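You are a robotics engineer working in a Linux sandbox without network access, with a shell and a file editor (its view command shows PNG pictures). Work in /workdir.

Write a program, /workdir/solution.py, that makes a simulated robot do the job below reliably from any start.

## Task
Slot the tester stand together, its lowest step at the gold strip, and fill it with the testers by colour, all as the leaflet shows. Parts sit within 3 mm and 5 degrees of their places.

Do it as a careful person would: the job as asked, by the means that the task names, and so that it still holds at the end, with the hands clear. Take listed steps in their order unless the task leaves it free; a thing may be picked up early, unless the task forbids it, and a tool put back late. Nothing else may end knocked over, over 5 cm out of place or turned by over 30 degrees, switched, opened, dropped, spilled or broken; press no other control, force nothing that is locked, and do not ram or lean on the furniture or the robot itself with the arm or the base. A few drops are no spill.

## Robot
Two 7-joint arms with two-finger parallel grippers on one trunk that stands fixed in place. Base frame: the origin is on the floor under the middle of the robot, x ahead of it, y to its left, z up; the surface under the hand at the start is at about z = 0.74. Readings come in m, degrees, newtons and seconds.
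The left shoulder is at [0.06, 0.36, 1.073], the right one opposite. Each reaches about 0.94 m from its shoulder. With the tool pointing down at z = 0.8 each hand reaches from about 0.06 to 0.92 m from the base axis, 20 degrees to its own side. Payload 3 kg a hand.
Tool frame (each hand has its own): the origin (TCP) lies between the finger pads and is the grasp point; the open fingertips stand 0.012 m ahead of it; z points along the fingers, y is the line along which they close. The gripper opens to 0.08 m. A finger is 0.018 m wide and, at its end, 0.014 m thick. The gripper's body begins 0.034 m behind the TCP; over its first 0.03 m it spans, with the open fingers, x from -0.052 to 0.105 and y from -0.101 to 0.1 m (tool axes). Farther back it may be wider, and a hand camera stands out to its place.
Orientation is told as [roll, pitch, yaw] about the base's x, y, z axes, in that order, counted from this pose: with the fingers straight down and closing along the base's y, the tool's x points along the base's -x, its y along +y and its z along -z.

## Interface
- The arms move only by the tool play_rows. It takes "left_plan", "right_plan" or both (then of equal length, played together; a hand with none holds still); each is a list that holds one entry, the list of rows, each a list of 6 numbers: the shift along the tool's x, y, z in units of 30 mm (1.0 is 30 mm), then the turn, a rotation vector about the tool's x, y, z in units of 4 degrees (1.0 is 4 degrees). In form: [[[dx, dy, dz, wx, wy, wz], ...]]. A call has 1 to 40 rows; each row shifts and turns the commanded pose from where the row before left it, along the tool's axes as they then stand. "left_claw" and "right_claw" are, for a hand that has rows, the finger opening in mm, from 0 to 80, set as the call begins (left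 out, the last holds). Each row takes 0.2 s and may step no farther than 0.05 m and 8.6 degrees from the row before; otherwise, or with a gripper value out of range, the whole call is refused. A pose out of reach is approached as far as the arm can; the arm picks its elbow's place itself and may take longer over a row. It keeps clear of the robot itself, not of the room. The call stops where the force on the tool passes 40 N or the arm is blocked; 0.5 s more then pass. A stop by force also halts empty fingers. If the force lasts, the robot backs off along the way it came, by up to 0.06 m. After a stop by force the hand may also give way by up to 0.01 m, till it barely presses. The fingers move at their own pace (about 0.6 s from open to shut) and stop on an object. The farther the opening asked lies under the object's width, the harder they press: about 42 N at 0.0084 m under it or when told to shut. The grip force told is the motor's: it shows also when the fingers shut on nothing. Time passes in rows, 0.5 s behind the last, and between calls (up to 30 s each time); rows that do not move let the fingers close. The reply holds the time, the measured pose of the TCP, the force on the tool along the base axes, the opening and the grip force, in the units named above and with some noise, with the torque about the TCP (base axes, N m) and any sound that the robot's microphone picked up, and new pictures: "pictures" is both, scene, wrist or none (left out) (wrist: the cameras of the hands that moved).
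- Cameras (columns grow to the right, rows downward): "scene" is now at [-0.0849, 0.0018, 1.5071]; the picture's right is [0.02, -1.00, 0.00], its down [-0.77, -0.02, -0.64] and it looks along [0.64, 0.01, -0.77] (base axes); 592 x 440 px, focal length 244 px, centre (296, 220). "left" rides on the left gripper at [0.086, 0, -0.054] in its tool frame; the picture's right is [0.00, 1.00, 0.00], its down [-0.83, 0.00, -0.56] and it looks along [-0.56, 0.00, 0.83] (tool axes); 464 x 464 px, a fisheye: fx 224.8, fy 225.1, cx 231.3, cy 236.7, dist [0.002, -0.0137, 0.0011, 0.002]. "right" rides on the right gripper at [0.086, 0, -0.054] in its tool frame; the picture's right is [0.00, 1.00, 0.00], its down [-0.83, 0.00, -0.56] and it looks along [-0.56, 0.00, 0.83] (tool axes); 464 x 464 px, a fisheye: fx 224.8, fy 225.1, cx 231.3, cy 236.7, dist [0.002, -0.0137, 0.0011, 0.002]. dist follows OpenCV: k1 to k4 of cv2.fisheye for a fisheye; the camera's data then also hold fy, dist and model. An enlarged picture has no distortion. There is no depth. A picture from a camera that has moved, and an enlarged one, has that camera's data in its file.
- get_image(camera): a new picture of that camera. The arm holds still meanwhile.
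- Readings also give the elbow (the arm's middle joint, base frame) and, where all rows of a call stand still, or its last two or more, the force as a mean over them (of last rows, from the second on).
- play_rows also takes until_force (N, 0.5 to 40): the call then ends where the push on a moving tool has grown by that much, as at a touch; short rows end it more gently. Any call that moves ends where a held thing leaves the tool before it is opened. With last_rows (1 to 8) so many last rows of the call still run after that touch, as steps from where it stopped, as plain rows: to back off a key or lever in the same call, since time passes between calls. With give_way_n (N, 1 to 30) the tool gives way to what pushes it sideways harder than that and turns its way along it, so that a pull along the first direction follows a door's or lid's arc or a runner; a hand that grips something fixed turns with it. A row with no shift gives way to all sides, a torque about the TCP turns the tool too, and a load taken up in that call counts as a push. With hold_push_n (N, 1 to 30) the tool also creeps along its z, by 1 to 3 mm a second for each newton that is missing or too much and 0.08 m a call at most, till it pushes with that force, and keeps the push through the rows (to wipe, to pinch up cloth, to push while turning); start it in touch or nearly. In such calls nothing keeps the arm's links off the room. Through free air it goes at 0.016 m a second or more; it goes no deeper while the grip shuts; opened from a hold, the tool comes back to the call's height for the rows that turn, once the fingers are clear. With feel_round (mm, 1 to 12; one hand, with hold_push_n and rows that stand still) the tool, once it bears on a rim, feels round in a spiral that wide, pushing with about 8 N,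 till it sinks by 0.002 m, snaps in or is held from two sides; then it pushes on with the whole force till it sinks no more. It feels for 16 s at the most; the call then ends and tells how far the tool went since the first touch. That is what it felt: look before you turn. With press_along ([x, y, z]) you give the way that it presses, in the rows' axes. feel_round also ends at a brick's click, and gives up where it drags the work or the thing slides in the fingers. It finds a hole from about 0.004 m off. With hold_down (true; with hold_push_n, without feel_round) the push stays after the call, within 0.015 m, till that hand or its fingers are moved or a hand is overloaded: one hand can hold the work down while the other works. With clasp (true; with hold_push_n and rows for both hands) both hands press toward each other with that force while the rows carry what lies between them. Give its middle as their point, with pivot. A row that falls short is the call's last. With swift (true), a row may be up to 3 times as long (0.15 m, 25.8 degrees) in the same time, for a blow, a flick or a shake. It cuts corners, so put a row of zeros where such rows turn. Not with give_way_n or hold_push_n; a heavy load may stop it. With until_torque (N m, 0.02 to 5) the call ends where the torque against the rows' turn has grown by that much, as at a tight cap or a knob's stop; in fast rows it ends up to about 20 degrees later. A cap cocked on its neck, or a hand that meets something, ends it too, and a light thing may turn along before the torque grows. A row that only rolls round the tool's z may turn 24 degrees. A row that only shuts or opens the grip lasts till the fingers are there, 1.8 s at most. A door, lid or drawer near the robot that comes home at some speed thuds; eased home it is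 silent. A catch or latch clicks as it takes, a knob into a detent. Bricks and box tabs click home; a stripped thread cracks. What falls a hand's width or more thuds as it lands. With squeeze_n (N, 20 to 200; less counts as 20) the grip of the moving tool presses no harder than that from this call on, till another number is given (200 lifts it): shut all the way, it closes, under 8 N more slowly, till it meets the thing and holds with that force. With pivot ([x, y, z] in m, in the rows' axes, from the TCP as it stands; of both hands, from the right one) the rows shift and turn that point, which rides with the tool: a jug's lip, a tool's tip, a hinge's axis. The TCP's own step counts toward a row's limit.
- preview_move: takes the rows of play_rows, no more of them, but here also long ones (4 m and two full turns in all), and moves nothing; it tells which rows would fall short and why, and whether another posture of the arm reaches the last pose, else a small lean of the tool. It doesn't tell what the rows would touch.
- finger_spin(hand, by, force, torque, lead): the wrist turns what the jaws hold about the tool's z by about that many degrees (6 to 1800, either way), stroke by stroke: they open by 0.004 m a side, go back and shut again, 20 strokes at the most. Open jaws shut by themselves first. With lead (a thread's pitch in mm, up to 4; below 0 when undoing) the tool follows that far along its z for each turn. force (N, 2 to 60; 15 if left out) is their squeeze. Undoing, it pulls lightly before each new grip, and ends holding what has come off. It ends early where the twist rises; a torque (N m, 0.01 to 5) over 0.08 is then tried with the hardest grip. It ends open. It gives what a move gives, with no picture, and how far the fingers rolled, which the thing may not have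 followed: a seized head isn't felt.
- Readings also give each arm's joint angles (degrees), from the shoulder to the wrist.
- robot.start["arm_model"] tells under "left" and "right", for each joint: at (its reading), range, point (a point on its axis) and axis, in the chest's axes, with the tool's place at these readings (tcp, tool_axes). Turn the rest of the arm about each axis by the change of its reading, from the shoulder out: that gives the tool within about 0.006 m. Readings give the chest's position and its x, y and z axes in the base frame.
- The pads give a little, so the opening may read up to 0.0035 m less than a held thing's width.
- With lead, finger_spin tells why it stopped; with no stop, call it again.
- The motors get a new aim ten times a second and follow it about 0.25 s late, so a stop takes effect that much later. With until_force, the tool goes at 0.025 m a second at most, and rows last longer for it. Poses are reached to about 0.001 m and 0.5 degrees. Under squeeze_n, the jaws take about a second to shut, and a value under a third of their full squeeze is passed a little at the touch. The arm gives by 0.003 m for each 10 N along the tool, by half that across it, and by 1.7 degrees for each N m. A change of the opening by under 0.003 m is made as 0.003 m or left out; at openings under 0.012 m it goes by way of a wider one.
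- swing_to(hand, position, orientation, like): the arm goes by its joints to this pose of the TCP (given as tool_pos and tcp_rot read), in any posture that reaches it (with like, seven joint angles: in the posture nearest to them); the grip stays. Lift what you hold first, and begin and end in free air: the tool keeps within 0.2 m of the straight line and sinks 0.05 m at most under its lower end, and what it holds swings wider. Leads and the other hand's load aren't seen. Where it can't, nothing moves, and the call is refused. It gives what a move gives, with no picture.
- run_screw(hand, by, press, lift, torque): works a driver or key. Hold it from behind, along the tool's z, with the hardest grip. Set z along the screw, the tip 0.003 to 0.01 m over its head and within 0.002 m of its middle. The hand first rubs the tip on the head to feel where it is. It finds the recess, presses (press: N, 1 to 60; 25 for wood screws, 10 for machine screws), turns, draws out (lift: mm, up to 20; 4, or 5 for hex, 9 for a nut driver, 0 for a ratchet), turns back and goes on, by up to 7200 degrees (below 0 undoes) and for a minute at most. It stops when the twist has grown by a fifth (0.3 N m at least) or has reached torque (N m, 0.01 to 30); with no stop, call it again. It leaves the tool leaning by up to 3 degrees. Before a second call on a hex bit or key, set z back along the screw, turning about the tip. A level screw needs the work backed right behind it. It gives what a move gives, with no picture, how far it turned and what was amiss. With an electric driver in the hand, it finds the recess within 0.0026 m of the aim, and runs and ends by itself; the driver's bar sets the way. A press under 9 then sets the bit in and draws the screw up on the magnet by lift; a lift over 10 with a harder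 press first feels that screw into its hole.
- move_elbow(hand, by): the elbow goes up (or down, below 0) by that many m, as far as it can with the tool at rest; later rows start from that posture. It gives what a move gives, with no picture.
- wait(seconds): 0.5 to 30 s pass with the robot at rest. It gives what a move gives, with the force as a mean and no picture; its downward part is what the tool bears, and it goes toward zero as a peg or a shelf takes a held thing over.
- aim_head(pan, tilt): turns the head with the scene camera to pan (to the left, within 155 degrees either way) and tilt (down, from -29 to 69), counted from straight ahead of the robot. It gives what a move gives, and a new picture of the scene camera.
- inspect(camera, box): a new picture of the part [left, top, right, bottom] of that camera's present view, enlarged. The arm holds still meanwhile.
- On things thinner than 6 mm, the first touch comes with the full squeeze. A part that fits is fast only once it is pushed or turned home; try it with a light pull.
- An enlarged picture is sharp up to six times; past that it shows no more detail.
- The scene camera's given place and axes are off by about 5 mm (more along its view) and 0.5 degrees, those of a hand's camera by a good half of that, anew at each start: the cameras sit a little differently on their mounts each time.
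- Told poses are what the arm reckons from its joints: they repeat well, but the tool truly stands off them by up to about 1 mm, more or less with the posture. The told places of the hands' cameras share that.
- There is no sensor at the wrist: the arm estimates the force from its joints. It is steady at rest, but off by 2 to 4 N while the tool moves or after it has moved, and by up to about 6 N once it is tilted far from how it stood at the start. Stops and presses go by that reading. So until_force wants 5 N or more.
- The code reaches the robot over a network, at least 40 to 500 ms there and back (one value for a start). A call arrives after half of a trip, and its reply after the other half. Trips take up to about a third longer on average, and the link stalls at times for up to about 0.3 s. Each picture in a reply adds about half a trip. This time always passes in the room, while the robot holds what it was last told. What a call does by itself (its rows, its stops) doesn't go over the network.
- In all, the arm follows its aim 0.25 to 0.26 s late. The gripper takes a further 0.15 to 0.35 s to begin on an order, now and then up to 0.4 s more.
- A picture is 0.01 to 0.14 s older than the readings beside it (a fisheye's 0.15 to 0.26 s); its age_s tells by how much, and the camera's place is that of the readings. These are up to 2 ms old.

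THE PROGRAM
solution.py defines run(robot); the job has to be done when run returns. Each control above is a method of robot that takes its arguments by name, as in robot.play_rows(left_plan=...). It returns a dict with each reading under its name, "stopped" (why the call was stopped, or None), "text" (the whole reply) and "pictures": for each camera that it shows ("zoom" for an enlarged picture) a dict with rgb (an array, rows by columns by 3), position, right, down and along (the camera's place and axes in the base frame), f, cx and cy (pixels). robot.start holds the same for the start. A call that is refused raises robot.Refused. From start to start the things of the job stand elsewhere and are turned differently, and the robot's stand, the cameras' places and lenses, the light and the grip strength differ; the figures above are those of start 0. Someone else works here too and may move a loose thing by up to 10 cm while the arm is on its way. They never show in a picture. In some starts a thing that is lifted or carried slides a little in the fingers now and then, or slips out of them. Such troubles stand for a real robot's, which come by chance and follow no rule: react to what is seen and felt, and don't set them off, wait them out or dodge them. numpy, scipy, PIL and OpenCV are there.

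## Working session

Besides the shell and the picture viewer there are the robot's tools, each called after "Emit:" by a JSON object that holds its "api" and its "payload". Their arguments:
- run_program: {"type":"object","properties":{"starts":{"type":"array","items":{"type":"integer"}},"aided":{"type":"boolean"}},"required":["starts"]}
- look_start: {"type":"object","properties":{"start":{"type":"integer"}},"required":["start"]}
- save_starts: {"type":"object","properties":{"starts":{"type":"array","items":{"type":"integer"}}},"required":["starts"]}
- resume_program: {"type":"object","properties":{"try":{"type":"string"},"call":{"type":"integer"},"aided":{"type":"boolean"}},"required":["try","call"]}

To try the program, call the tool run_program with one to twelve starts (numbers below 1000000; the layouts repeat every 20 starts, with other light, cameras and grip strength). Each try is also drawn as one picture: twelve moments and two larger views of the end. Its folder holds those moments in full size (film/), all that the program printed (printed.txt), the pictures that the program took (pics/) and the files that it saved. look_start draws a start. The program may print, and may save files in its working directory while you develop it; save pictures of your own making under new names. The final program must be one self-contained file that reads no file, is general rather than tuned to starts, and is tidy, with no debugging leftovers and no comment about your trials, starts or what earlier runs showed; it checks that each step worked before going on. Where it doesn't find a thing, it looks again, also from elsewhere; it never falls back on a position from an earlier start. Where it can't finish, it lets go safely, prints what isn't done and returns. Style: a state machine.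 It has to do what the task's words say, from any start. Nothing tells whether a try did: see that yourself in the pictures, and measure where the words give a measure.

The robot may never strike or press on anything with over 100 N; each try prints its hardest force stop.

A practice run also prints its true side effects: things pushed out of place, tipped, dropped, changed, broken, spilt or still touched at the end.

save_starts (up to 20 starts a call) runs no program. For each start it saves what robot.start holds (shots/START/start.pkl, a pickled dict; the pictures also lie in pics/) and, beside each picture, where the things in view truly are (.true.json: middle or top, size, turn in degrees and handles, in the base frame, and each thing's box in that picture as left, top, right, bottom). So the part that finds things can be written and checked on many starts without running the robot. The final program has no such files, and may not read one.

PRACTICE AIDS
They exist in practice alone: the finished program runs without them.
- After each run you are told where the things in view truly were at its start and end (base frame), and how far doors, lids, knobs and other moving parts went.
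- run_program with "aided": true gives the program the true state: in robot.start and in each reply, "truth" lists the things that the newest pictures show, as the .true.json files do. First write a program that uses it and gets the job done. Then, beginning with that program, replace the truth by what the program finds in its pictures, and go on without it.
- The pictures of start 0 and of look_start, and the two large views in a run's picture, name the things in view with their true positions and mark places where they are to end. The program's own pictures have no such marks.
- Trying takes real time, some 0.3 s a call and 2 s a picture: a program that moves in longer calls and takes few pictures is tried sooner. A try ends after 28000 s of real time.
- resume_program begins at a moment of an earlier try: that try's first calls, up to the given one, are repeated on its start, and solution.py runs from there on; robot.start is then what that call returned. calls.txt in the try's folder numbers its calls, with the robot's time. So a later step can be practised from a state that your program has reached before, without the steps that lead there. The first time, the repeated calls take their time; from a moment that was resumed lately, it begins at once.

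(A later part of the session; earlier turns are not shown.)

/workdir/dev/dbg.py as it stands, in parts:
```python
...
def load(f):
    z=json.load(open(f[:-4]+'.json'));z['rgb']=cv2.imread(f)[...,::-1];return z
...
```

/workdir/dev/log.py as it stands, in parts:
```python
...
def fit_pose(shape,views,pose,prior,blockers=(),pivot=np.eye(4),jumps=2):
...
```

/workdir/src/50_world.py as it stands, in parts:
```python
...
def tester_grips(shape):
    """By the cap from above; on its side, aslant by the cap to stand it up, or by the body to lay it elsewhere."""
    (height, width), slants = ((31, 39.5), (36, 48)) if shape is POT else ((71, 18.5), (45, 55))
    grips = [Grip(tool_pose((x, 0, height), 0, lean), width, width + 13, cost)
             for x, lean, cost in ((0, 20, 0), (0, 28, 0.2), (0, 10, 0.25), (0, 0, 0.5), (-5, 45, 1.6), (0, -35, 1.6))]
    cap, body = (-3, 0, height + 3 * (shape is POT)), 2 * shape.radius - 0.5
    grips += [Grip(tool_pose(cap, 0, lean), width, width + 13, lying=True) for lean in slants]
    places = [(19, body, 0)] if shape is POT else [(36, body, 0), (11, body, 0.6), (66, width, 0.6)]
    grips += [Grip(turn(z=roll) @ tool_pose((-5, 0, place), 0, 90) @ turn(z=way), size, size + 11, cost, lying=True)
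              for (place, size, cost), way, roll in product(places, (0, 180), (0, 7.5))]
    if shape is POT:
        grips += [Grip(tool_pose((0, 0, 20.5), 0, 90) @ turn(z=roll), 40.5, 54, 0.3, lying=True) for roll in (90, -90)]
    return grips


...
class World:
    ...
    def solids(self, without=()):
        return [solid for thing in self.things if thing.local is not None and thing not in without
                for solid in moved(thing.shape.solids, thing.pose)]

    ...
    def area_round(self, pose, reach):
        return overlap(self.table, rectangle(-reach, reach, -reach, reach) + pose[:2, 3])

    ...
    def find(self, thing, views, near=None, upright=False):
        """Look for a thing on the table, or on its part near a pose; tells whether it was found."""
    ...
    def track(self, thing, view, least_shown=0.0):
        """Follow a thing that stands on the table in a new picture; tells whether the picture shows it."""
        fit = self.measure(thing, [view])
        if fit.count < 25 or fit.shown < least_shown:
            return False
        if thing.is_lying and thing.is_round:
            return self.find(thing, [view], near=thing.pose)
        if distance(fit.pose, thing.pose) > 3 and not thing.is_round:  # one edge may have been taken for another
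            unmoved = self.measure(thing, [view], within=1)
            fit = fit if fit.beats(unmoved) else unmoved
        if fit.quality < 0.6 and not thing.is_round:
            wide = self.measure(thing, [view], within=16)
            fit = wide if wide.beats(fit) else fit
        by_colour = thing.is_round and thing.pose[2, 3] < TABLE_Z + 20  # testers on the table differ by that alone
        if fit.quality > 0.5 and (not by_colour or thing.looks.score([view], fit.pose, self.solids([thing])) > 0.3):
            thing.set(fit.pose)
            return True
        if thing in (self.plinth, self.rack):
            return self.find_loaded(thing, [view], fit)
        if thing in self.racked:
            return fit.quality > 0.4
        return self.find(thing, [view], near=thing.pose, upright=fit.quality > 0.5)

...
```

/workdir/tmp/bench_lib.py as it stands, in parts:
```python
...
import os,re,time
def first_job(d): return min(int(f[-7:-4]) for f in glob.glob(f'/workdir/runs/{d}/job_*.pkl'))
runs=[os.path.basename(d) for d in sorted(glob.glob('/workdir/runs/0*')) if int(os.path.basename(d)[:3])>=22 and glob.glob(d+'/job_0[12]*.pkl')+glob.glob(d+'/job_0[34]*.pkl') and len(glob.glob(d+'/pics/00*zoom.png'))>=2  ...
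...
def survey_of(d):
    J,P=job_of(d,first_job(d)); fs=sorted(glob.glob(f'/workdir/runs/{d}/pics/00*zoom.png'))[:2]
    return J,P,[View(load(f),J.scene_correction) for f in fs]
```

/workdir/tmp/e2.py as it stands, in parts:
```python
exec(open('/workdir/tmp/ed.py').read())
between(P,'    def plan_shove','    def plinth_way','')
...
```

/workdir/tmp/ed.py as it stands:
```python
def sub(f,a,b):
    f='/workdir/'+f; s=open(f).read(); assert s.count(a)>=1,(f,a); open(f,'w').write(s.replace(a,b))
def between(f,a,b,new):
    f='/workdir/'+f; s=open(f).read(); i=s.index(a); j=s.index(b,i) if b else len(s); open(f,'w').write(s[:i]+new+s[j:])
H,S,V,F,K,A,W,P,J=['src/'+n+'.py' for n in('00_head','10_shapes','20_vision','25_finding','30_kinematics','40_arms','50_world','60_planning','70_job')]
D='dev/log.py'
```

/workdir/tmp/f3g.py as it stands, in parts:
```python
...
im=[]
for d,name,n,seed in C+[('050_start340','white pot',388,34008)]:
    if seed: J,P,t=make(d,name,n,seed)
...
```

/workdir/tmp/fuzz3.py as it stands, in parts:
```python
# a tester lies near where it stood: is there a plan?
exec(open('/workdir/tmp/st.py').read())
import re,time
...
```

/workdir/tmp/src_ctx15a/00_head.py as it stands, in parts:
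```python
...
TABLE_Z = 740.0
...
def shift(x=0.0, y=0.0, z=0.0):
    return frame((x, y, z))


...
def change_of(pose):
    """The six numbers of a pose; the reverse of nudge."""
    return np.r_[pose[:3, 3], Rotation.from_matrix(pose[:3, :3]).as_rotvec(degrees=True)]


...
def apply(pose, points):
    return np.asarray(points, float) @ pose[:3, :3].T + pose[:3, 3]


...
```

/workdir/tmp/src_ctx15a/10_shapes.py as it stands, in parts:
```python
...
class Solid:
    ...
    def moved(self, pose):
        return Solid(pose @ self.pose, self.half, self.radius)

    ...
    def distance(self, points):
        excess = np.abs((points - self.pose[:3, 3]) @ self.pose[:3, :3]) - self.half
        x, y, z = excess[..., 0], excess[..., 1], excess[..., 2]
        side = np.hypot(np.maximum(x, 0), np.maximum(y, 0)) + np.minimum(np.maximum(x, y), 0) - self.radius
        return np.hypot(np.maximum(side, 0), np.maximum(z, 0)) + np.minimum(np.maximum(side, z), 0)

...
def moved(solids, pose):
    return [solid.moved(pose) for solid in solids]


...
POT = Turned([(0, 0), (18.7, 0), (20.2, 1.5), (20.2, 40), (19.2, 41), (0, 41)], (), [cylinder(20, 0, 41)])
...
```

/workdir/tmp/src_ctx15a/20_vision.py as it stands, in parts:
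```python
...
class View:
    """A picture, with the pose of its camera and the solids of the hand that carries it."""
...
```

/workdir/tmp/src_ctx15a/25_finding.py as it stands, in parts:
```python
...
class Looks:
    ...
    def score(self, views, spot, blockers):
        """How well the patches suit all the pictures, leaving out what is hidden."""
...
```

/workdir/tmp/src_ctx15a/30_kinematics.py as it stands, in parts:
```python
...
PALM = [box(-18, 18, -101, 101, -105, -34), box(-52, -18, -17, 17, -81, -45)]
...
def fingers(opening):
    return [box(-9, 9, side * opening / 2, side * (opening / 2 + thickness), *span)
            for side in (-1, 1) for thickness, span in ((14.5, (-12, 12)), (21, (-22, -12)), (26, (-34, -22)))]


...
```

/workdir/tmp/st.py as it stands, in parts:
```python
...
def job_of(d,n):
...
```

```bash
cd /workdir; cat tmp/st.py; cat dev/dbg.py; cat src/40_arms.py; ls runs/054_start17/pics | sed -n '/^5[0-2]/p' | tr '\n' ' '; grep -n -E "^ *(50[5-9]|51[0-9]|52[0-9])" runs/054_start17/calls.txt | cut -c1-100
```

```text
# load a Job from a job_###.pkl (offline)
exec(open('/workdir/dev/dbg.py').read())
np.set_printoptions(precision=1,suppress=True,linewidth=200)
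class R:
    class Refused(Exception): pass
def set_arm(a,pose,gap=None):
    j=a.chain.solve([pose])[0][0]; ang=Rotation.from_matrix((pose@inverse(DOWN))[:3,:3]).as_euler('xyz',degrees=True)
    a.link.reply=dict(a.link.reply,**{a.side+'_tool_pos':pose[:3,3]/1000,a.side+'_tcp_rot':ang,a.side+'_joint angles':j}); a.aim=pose
    if gap is not None: a.link.reply[a.side+'_finger_gap']=gap/1000
def job_of(d,n):
    st=pickle.load(open(f'/workdir/runs/{d}/job_{n:03d}.pkl','rb')); s=int(d.split('start')[1])%20
    r=R(); r.start=pickle.load(open(f'/workdir/shots/{s}/start.pkl','rb')); r.start.update(st['start']); J=Job(r)
    nm=lambda p:getattr(p,'name',getattr(p,'side',None)); P={nm(x):x for x in J.world.things+J.arms}; P[None]=None
    for k,(l,p,f) in st['things'].items(): P[k].local,P[k].parent,P[k].grasped,P[k].grip=l,P[p],l,(P[k].grips or [None])[0]
    for a,c,m in zip(J.arms,st['corr'],st['aim']): a.camera_correction=c; set_arm(a,m)
    J.scene_correction,J.world.table,J.workplace=st['scene'],st['table'].reshape(-1,2),st['workplace']
    return J,P
import sys,glob,json,pickle
exec(''.join(open(f).read() for f in sorted(glob.glob('/workdir/src/*.py'))))
def load(f):
    z=json.load(open(f[:-4]+'.json'));z['rgb']=cv2.imread(f)[...,::-1];return z
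def overlay(view,items,scale=2,blockers=(),im=None):
    if im is None: im=cv2.resize((view.rgb[...,::-1]*255).astype(np.uint8),None,fx=scale,fy=scale,interpolation=cv2.INTER_CUBIC)
    for shape,pose,col in items:
        P,_=shape.edges(apply(inverse(pose),view.eye)); P=apply(pose,P)
        ok=np.ones(len(P),bool)
        for s in list(blockers)+view.hand: ok&=~s.hides(view.eye,P+unit(view.eye-P),-0.2)
        for u in (view.pixels(P[ok])+0.5)*scale-0.5:
            if 0<=u[0]<im.shape[1]-1 and 0<=u[1]<im.shape[0]-1: im[int(u[1]+.5),int(u[0]+.5)]=col
    return im
def tpose(t,dz):
    return shift(*(np.array(t['centre'])*1000+[0,0,dz]))@turn(z=t['yaw'])
def truth(s):
    T=json.load(open(f'/workdir/shots/{s%20}/pics/000_scene.true.json'))['things']
    N=['plinth','cheek1','cheek2','brace','sign','white','yellow','green','pshelf','brown','red','orange','blue','bshelf','pink','purple']
    dz={'plinth':13,'cheek1':-60.5,'cheek2':-60.5,'brace':-20,'sign':-55,'pshelf':-6,'bshelf':-6}
    out={n:tpose(t,dz.get(n,0)) for n,t in zip(N,T)}
    for n in out:
        if n not in dz: out[n][2,3]=740
    return out

# ---------------------------------------------------------------------------------------------------
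# Driving the robot
# ---------------------------------------------------------------------------------------------------

class Stopped(Exception):
    """A move that should have been free met something, or lost what it carried."""


class Link:
    """The robot's controls, and its latest readings."""

    def __init__(self, robot):
        self.robot, self.reply = robot, robot.start

    def call(self, control, **arguments):
        self.reply = getattr(self.robot, control)(**arguments)
        return self.reply

    def close_up(self, camera, whole, points, hand=()):
        """The part of a camera's whole view that shows the points, enlarged."""
        pixels = np.clip(whole.pixels(points), 0, whole.size)
        reply = self.robot.inspect(camera=camera, box=[int(value) for value in (*pixels.min(0), *pixels.max(0))])
        return View(reply["pictures"]["zoom"], inverse(whole.told) @ whole.pose, hand)


class Arm:
    """One arm: its readings, its moves, its camera and what it holds."""

    def __init__(self, link, side):
        start = link.robot.start
        chest = frame(np.array(start["chest position"]) * 1000, np.array(start["chest axes"]).T)
        self.link, self.side = link, side
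        self.chain = Chain(start["arm_model"][side], chest)
        self.aim = self.pose
        self.camera_correction = np.eye(4)

    def reading(self, name):
        return np.array(self.link.reply[f"{self.side}_{name}"], float)

    @property
    def pose(self):
        axes = Rotation.from_euler("xyz", self.reading("tcp_rot"), degrees=True).as_matrix()
        return frame(self.reading("tool_pos") * 1000, axes) @ DOWN

    @property
    def joints(self):
        return self.reading("joint angles")

    @property
    def gap(self):
        return float(self.reading("finger_gap")) * 1000

    @property
    def is_empty(self):
        """Whether the fingers have shut on nothing."""
        return self.gap < 2

    @property
    def solids(self):
        """The hand and the forearm."""
        limbs = [Solid(frame(middle), np.full(3, 50.0)) for middle in self.chain.limbs(self.joints[None])[0]]
        return moved(fingers(self.gap) + PALM + CAMERA_AND_WRIST, self.pose) + limbs

    def play(self, rows, opening=None, **options):
        """Play rows of changes in mm and degrees; tells whether they ran to their end."""
        if opening is not None:
            options[f"{self.side}_claw"] = float(opening)
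        rows = (np.array(rows) / (30, 30, 30, 4, 4, 4)).tolist()
        return not self.link.call("play_rows", **{f"{self.side}_plan": [rows]}, **options)["stopped"]

    def glide(self, *poses, step=45, rest=0, **options):
        """Go through the poses in straight lines; with until_force, tells whether the tool met nothing."""
        rows, here = [], self.aim
        for pose in poses:
            change = change_of(inverse(here) @ pose)
            count = int(max(np.linalg.norm(change[:3]) / step, np.linalg.norm(change[3:]) / 8)) + 1
            stations = [nudge(change * k / count) for k in range(count + 1)]
            rows += [change_of(inverse(a) @ b) for a, b in zip(stations, stations[1:])]
            here = pose
        rows += [np.zeros(6)] * rest
        through = all(self.play(rows[k:k + 40], **options) for k in range(0, len(rows), 40))
        self.note_arrival(here)
        if not through and "until_force" not in options:
            raise Stopped(self.link.reply["stopped"])
        return through

    def set_fingers(self, opening):
        """Open or shut the fingers; tells whether they got there without a stop."""
        through = self.play([np.zeros(6)], opening)
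        self.aim = self.aim if through else self.pose
        return through

    def feel_for_pocket(self):
        """Push down lightly and feel round till the held thing sinks in."""
        self.play([np.zeros(6)] * 3, hold_push_n=10, feel_round=3, press_along=(-self.aim[2, :3]).tolist())
        self.aim = self.pose

    def drag(self, way, push):
        """Press the fingertips on what they touch, and draw it along the way (x, y) in short steps."""
        goal = self.pose[:2, 3] + way
        for _ in range(int(np.linalg.norm(way) / 8) + 12):
            force, left = self.reading("contact_force")[2], goal - self.pose[:2, 3]
            if np.linalg.norm(left) < 3:
                break
            along = unit(left) * min(np.linalg.norm(left), 8) * (force > 0.7 * push)
            step = np.r_[along, np.clip((force - push) / 3.5, -5, 2)]
            self.aim = shift(*step) @ self.aim
            if not self.play([np.r_[step @ self.aim[:3, :3] / 3, 0, 0, 0]] * 3):
                raise Stopped(self.link.reply["stopped"])
        self.glide(raised(self.pose, 3), raised(self.pose, 20), step=6)

    def swing(self, poses, joints):
        """Go by the joints to the last of the poses, in free air; through them in rows if the robot finds no way."""
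        end = poses[-1]
        angles = Rotation.from_matrix((end @ inverse(DOWN))[:3, :3]).as_euler("xyz", degrees=True)
        try:
            self.link.call("swing_to", hand=self.side, position=(end[:3, 3] / 1000).tolist(),
                           orientation=angles.tolist(), like=np.array(joints).tolist())
            self.note_arrival(end)
        except self.link.robot.Refused:
            self.glide(*poses)
        if self.link.reply["stopped"] or distance(self.pose, end) > 10:
            raise Stopped(self.link.reply["stopped"])

    def note_arrival(self, pose):
        """Rows go on from the pose last commanded, unless the tool was kept from it."""
        miss = change_of(inverse(pose) @ self.pose)
        self.aim = pose if np.linalg.norm(miss[:3]) < 1.5 and np.linalg.norm(miss[3:]) < 0.8 else self.pose

    def look(self, *poses, **options):
        """Go through the poses, come to rest and take a picture."""
        self.glide(*poses, rest=2, pictures="wrist", **options)
        return View(self.link.reply["pictures"][self.side], self.camera_correction,
                    moved(fingers(self.gap) + PALM, self.pose))
501_left.json 501_left.png 516_scene.json 516_scene.png 517_zoom.json 517_zoom.png 518_zoom.json 518_zoom.png 521_left.json 521_left.png 529_left.json 529_left.png 505:505 906.0 s swing_to
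506:506 907.1 s aim_head
507:507 907.2 s inspect
508:508 907.3 s inspect
509:509 912.2 s swing_to
510:510 913.8 s play_rows
511:511 915.4 s play_rows
512:512 917.4 s play_rows
513:513 919.0 s play_rows
514:514 920.2 s play_rows
515:515 921.8 s play_rows
516:516 928.0 s swing_to
517:517 928.9 s play_rows
518:518 930.9 s play_rows
519:519 932.2 s play_rows
520:520 933.2 s play_rows
521:521 934.7 s play_rows
522:522 935.9 s play_rows
523:523 953.0 s play_rows
524:524 953.8 s play_rows
525:525 955.0 s play_rows
526:526 956.3 s play_rows
527:527 957.4 s swing_to
528:528 958.3 s play_rows
529:529 960.3 s play_rows
```

```bash
cd /workdir; cat > tmp/t1.py <<'E'
exec(open('/workdir/tmp/st.py').read())
import os
d='054_start17'
print(sorted(os.listdir(f'runs/{d}/pics'))[-60:][::2])
J,P=job_of(d,502); W=J.world; t=P['white pot']
whole=View(load(f'runs/{d}/pics/516_scene.png'),J.scene_correction)
zs=[View(load(f'runs/{d}/pics/{n}_zoom.png'),J.scene_correction) for n in (517,518)]
bl=W.solids([t])
for nm,L in (('up',t.looks),('lying',t.fallen)):
    for m,p in L.find(zs,bl,W.table)[:3]:
        f=fit_pose(POT,zs,p,(1,1,0,0,0,0),bl,jumps=0)
        print(nm,'%.2f'%m,change_of(p),'q %.2f'%f.quality,f.count)
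E
python3 tmp/t1.py
```

```text
['577_right.json', '580_right.json', '588_right.json', '591_right.json', '595_right.json', '596_right.json', '598_right.json', '605_left.json', '607_left.json', '610_scene.json', '611_zoom.json', '613_left.json', '617_left.json', '619_left.json', '622_scene.json', '623_zoom.json', '625_left.json', '632_left.json', '635_left.json', '639_left.json', '645_right.json', '652_right.json', '655_right.json', '659_right.json', '662_scene.json', '663_zoom.json', '664_left.json', '665_zoom.json', '666_right.json', '667_zoom.json']
up 0.98 [ 326.2 -225.5  740.    -0.    -0.     0. ] q 0.96 116
lying 0.75 [663.6 230.8 760.2 -77.7  63.5  77.7] q 0.61 59
```

```bash
cd /workdir; ls runs/054_start17/pics | grep json | sed -n '/^5[3-7]/p' | tr '\n' ' '; sed -i 's/516_scene/545_scene/; s/(517,518)/(546,547)/; /listdir/d' tmp/t1.py
```

```text
532_left.json 536_left.json 539_left.json 554_scene.json 555_zoom.json 556_zoom.json 558_right.json 565_right.json 568_right.json 577_right.json 
```

```bash
cd /workdir; sed -i 's/545_scene/554_scene/; s/(546,547)/(555,556)/' tmp/t1.py; cat >> tmp/t1.py <<'E'
st=pickle.load(open(f'runs/{d}/st_511.pkl','rb')); pose,gap,_=st['tools']['right']
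v=View(load(f'runs/{d}/pics/558_right.png'),st['corr']['right'],moved(fingers(gap)+PALM,pose))
area=W.area_round(shift(305,-200,740),150)
for views,lab in (([v],'hand'),([v]+zs,'both')):
  for nm,L in (('up',t.looks),('lying',t.fallen)):
    for m,p in L.find(views,bl,area)[:3]:
        f=fit_pose(POT,views,p,(1,1,0,0,0,0),bl,jumps=0)
        print(lab,nm,'%.2f'%m,p[:3,3],p[:3,2],'q %.2f'%f.quality,f.count)
E
python3 tmp/t1.py
```

```text
up 0.63 [ 304.8 -199.9  740.    -0.     0.    -0. ] q 0.67 116
lying 1.08 [ 284.5 -197.2  760.2    7.8   89.8   -7.8] q 0.76 114
lying 0.72 [663.6 230.7 760.2 -77.7  63.4  77.7] q 0.63 59
lying 0.65 [665.6 474.7 760.2  81.9  60.2 -81.9] q 0.53 90
hand up 0.41 [ 308.1 -199.8  740. ] [0. 0. 1.] q 0.54 116
hand lying 0.81 [ 286.9 -196.2  760.2] [ 1.  -0.1  0. ] q 0.61 112
both lying 0.86 [ 286.7 -194.9  760.2] [ 1.  -0.3  0. ] q 0.86 228
```

```bash
cd /workdir; cat > tmp/t2.py <<'E'
exec(open('/workdir/tmp/st.py').read())
import os,sys
out=[]
for d in sys.argv[1:]:
    jobs=sorted(int(f[-7:-4]) for f in glob.glob(f'runs/{d}/job_*.pkl'))
    J,P=job_of(d,jobs[0]); W=J.world
    # head
    zs=sorted(glob.glob(f'runs/{d}/pics/*_zoom.png'))[:2]
    zs=[View(load(z),J.scene_correction) for z in zs]
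    def both(t,views,lab):
        bl=W.solids([t]); area=W.area_round(t.pose,60)
        u=t.looks.find(views,bl,area); l=t.fallen.find(views,bl,area)
        l=[x for x in l if u and distance(x[1],u[0][1])<60]
        print(d,lab,t.name,'up %.2f'%(u[0][0] if u else 0),'ly %.2f'%(l[0][0] if l else 0), '<<<' if l and 0.85*l[0][0]>u[0][0] else '',flush=True)
    for t in W.testers:
        if t.shape is POT and t.local is not None: both(t,zs,'head')
    pics=[(f,np.array(json.load(open(f[:-4]+'.json'))['position'])*1000) for s in('left','right') for f in glob.glob(f'runs/{d}/pics/*_{s}.png')]
    for sf in sorted(glob.glob(f'runs/{d}/st_*.pkl')):
        st=pickle.load(open(sf,'rb'))
        for n,p,par in st['things']:
            P[n].parent,P[n].local=None,p
        pars={n:par for n,p,par in st['things']}
        for side,(pose,gap,_) in st['tools'].items():
            for t in W.testers:
                if t.shape is POT and t.local is not None and pars[t.name] is None and np.linalg.norm(t.pose[:2,3]-pose[:2,3])<15 and gap>50:
                    eye=apply(pose,np.array([86.,0,-54]))
                    f,e=min([x for x in pics if side in x[0]],key=lambda x:np.linalg.norm(x[1]-eye))
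                    if np.linalg.norm(e-eye)<6:
                        both(t,[View(load(f),st['corr'][side],moved(fingers(gap)+PALM,pose))],'hand')
E
python3 tmp/t2.py 050_start340 050_start341 050_start342 050_start343 050_start344 050_start345 050_start346 050_start347 050_start348 050_start349 050_start350 050_start351 2>&1 | tail -90
```

```text
050_start340 head white pot up 0.86 ly 0.85 
050_start340 head yellow pot up 1.04 ly 0.70 
050_start340 head green pot up 0.99 ly 0.45 
050_start340 hand white pot up 0.56 ly 0.00 
050_start340 hand yellow pot up 1.04 ly 0.41 
050_start340 hand green pot up 0.66 ly 0.31 
050_start341 head white pot up 0.90 ly 1.29 <<<
050_start341 head yellow pot up 1.07 ly 0.00 
050_start341 head green pot up 0.96 ly 0.61 
050_start341 hand white pot up 0.82 ly 0.58 
050_start341 hand white pot up 0.82 ly 0.55 
050_start341 hand yellow pot up 0.66 ly 0.20 
050_start341 hand green pot up 0.72 ly 0.37 
050_start342 head white pot up 0.83 ly 0.96 
050_start342 head yellow pot up 1.07 ly 0.59 
050_start342 head green pot up 0.98 ly 0.42 
050_start342 hand white pot up 0.77 ly 0.47 
050_start342 hand yellow pot up 0.85 ly 0.76 
050_start342 hand green pot up 0.65 ly 0.25 
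050_start343 head white pot up 0.83 ly 0.55 
050_start343 head yellow pot up 1.09 ly 0.80 
050_start343 head green pot up 1.01 ly 0.67 
050_start343 hand white pot up 0.62 ly 0.63 
050_start343 hand yellow pot up 1.06 ly 0.33 
050_start343 hand green pot up 0.64 ly 0.32 
050_start344 head white pot up 0.96 ly 0.89 
050_start344 head yellow pot up 0.90 ly 0.55 
050_start344 head green pot up 0.95 ly 0.41 
050_start344 hand white pot up 0.88 ly 0.56 
050_start344 hand yellow pot up 0.92 ly 0.36 
050_start344 hand green pot up 0.70 ly 0.39 
050_start345 head white pot up 0.77 ly 0.82 
050_start345 head yellow pot up 1.02 ly 0.95 
050_start345 head green pot up 1.02 ly 0.75 
050_start345 hand white pot up 0.67 ly 0.37 
050_start345 hand yellow pot up 0.73 ly 0.28 
050_start345 hand green pot up 0.77 ly 0.00 
050_start346 head white pot up 0.96 ly 0.85 
050_start346 head yellow pot up 1.05 ly 0.85 
050_start346 head green pot up 0.99 ly 0.46 
050_start346 hand white pot up 0.71 ly 0.00 
050_start346 hand yellow pot up 0.52 ly 0.00 
050_start346 hand green pot up 0.80 ly 0.25 
050_start347 head white pot up 0.89 ly 1.06 <<<
050_start347 head yellow pot up 0.80 ly 0.69 
050_start347 head green pot up 0.85 ly 0.67 
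050_start347 hand white pot up 0.85 ly 0.59 
050_start347 hand yellow pot up 0.91 ly 0.00 
050_start347 hand green pot up 0.83 ly 0.37 
050_start348 head white pot up 0.86 ly 1.08 <<<
050_start348 head yellow pot up 0.88 ly 0.83 
050_start348 head green pot up 1.02 ly 0.64 
050_start348 hand white pot up 0.79 ly 0.51 
050_start348 hand yellow pot up 1.03 ly 0.65 
050_start348 hand green pot up 0.65 ly 0.26 
050_start349 head white pot up 0.86 ly 1.11 <<<
050_start349 head yellow pot up 1.03 ly 0.59 
050_start349 head green pot up 0.94 ly 0.67 
050_start349 hand white pot up 0.82 ly 0.64 
050_start349 hand yellow pot up 0.87 ly 0.29 
050_start349 hand green pot up 0.76 ly 0.37 
050_start350 head white pot up 0.93 ly 0.67 
050_start350 head yellow pot up 1.07 ly 0.00 
050_start350 head green pot up 1.02 ly 0.60 
050_start350 hand white pot up 0.91 ly 0.00 
050_start350 hand yellow pot up 0.52 ly 0.00 
050_start350 hand green pot up 0.67 ly 0.00 
050_start351 head white pot up 0.56 ly 0.00 
050_start351 head yellow pot up 1.15 ly 0.00 
050_start351 head green pot up 0.85 ly 0.64 
050_start351 hand white pot up 0.43 ly 0.16 
050_start351 hand yellow pot up 0.38 ly 0.00 
050_start351 hand green pot up 0.99 ly 0.42 
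050_start351 hand green pot up 0.00 ly 0.00 
050_start351 hand green pot up 0.58 ly 0.00 
050_start351 hand green pot up 0.72 ly 0.00 
```

```bash
cd /workdir; cp -r src tmp/src_ctx16a; python3 - <<'E'
exec(open('/workdir/tmp/ed.py').read())
sub(W,'''        if thing.is_lying and thing.is_round:
            return self.find(thing, [view], near=thing.pose)
''','''        standing_tester = thing.is_round and thing.pose[2, 3] < TABLE_Z + 10
        may_lie = standing_tester and thing.lost_at is not None and fit.quality < 0.8  # end-on, a pot seems to stand
        if may_lie or thing.is_round and thing.is_lying:
            return self.find(thing, [view], near=thing.pose)
''')
sub(W,'''        by_colour = thing.is_round and thing.pose[2, 3] < TABLE_Z + 20  # testers on the table differ by that alone
        if fit.quality > 0.5 and (not by_colour or thing.looks.score([view], fit.pose, self.solids([thing])) > 0.3):
''','''        mistaken = standing_tester and thing.looks.score([view], fit.pose, self.solids([thing])) <= 0.3  # by its colour
        if fit.quality > 0.5 and not mistaken:
''')
sub(W,'''"""By the cap from above; on its side, aslant by the cap to stand it up, or by the body to lay it elsewhere."""''','''"""By the cap from above; on its side, aslant by the cap, or straight down by its body, foot or cap."""''')
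E
awk 'length>120' src/*.py; dev/build.sh dev/log.py; cat dev/build.sh
```

```text
2270 solution.py
#!/bin/bash
# usage: build.sh [extra dev files...]
cd /workdir; cat src/*.py "$@" > solution.py; python3 -c "import ast;ast.parse(open('solution.py').read())" && wc -l solution.py
```

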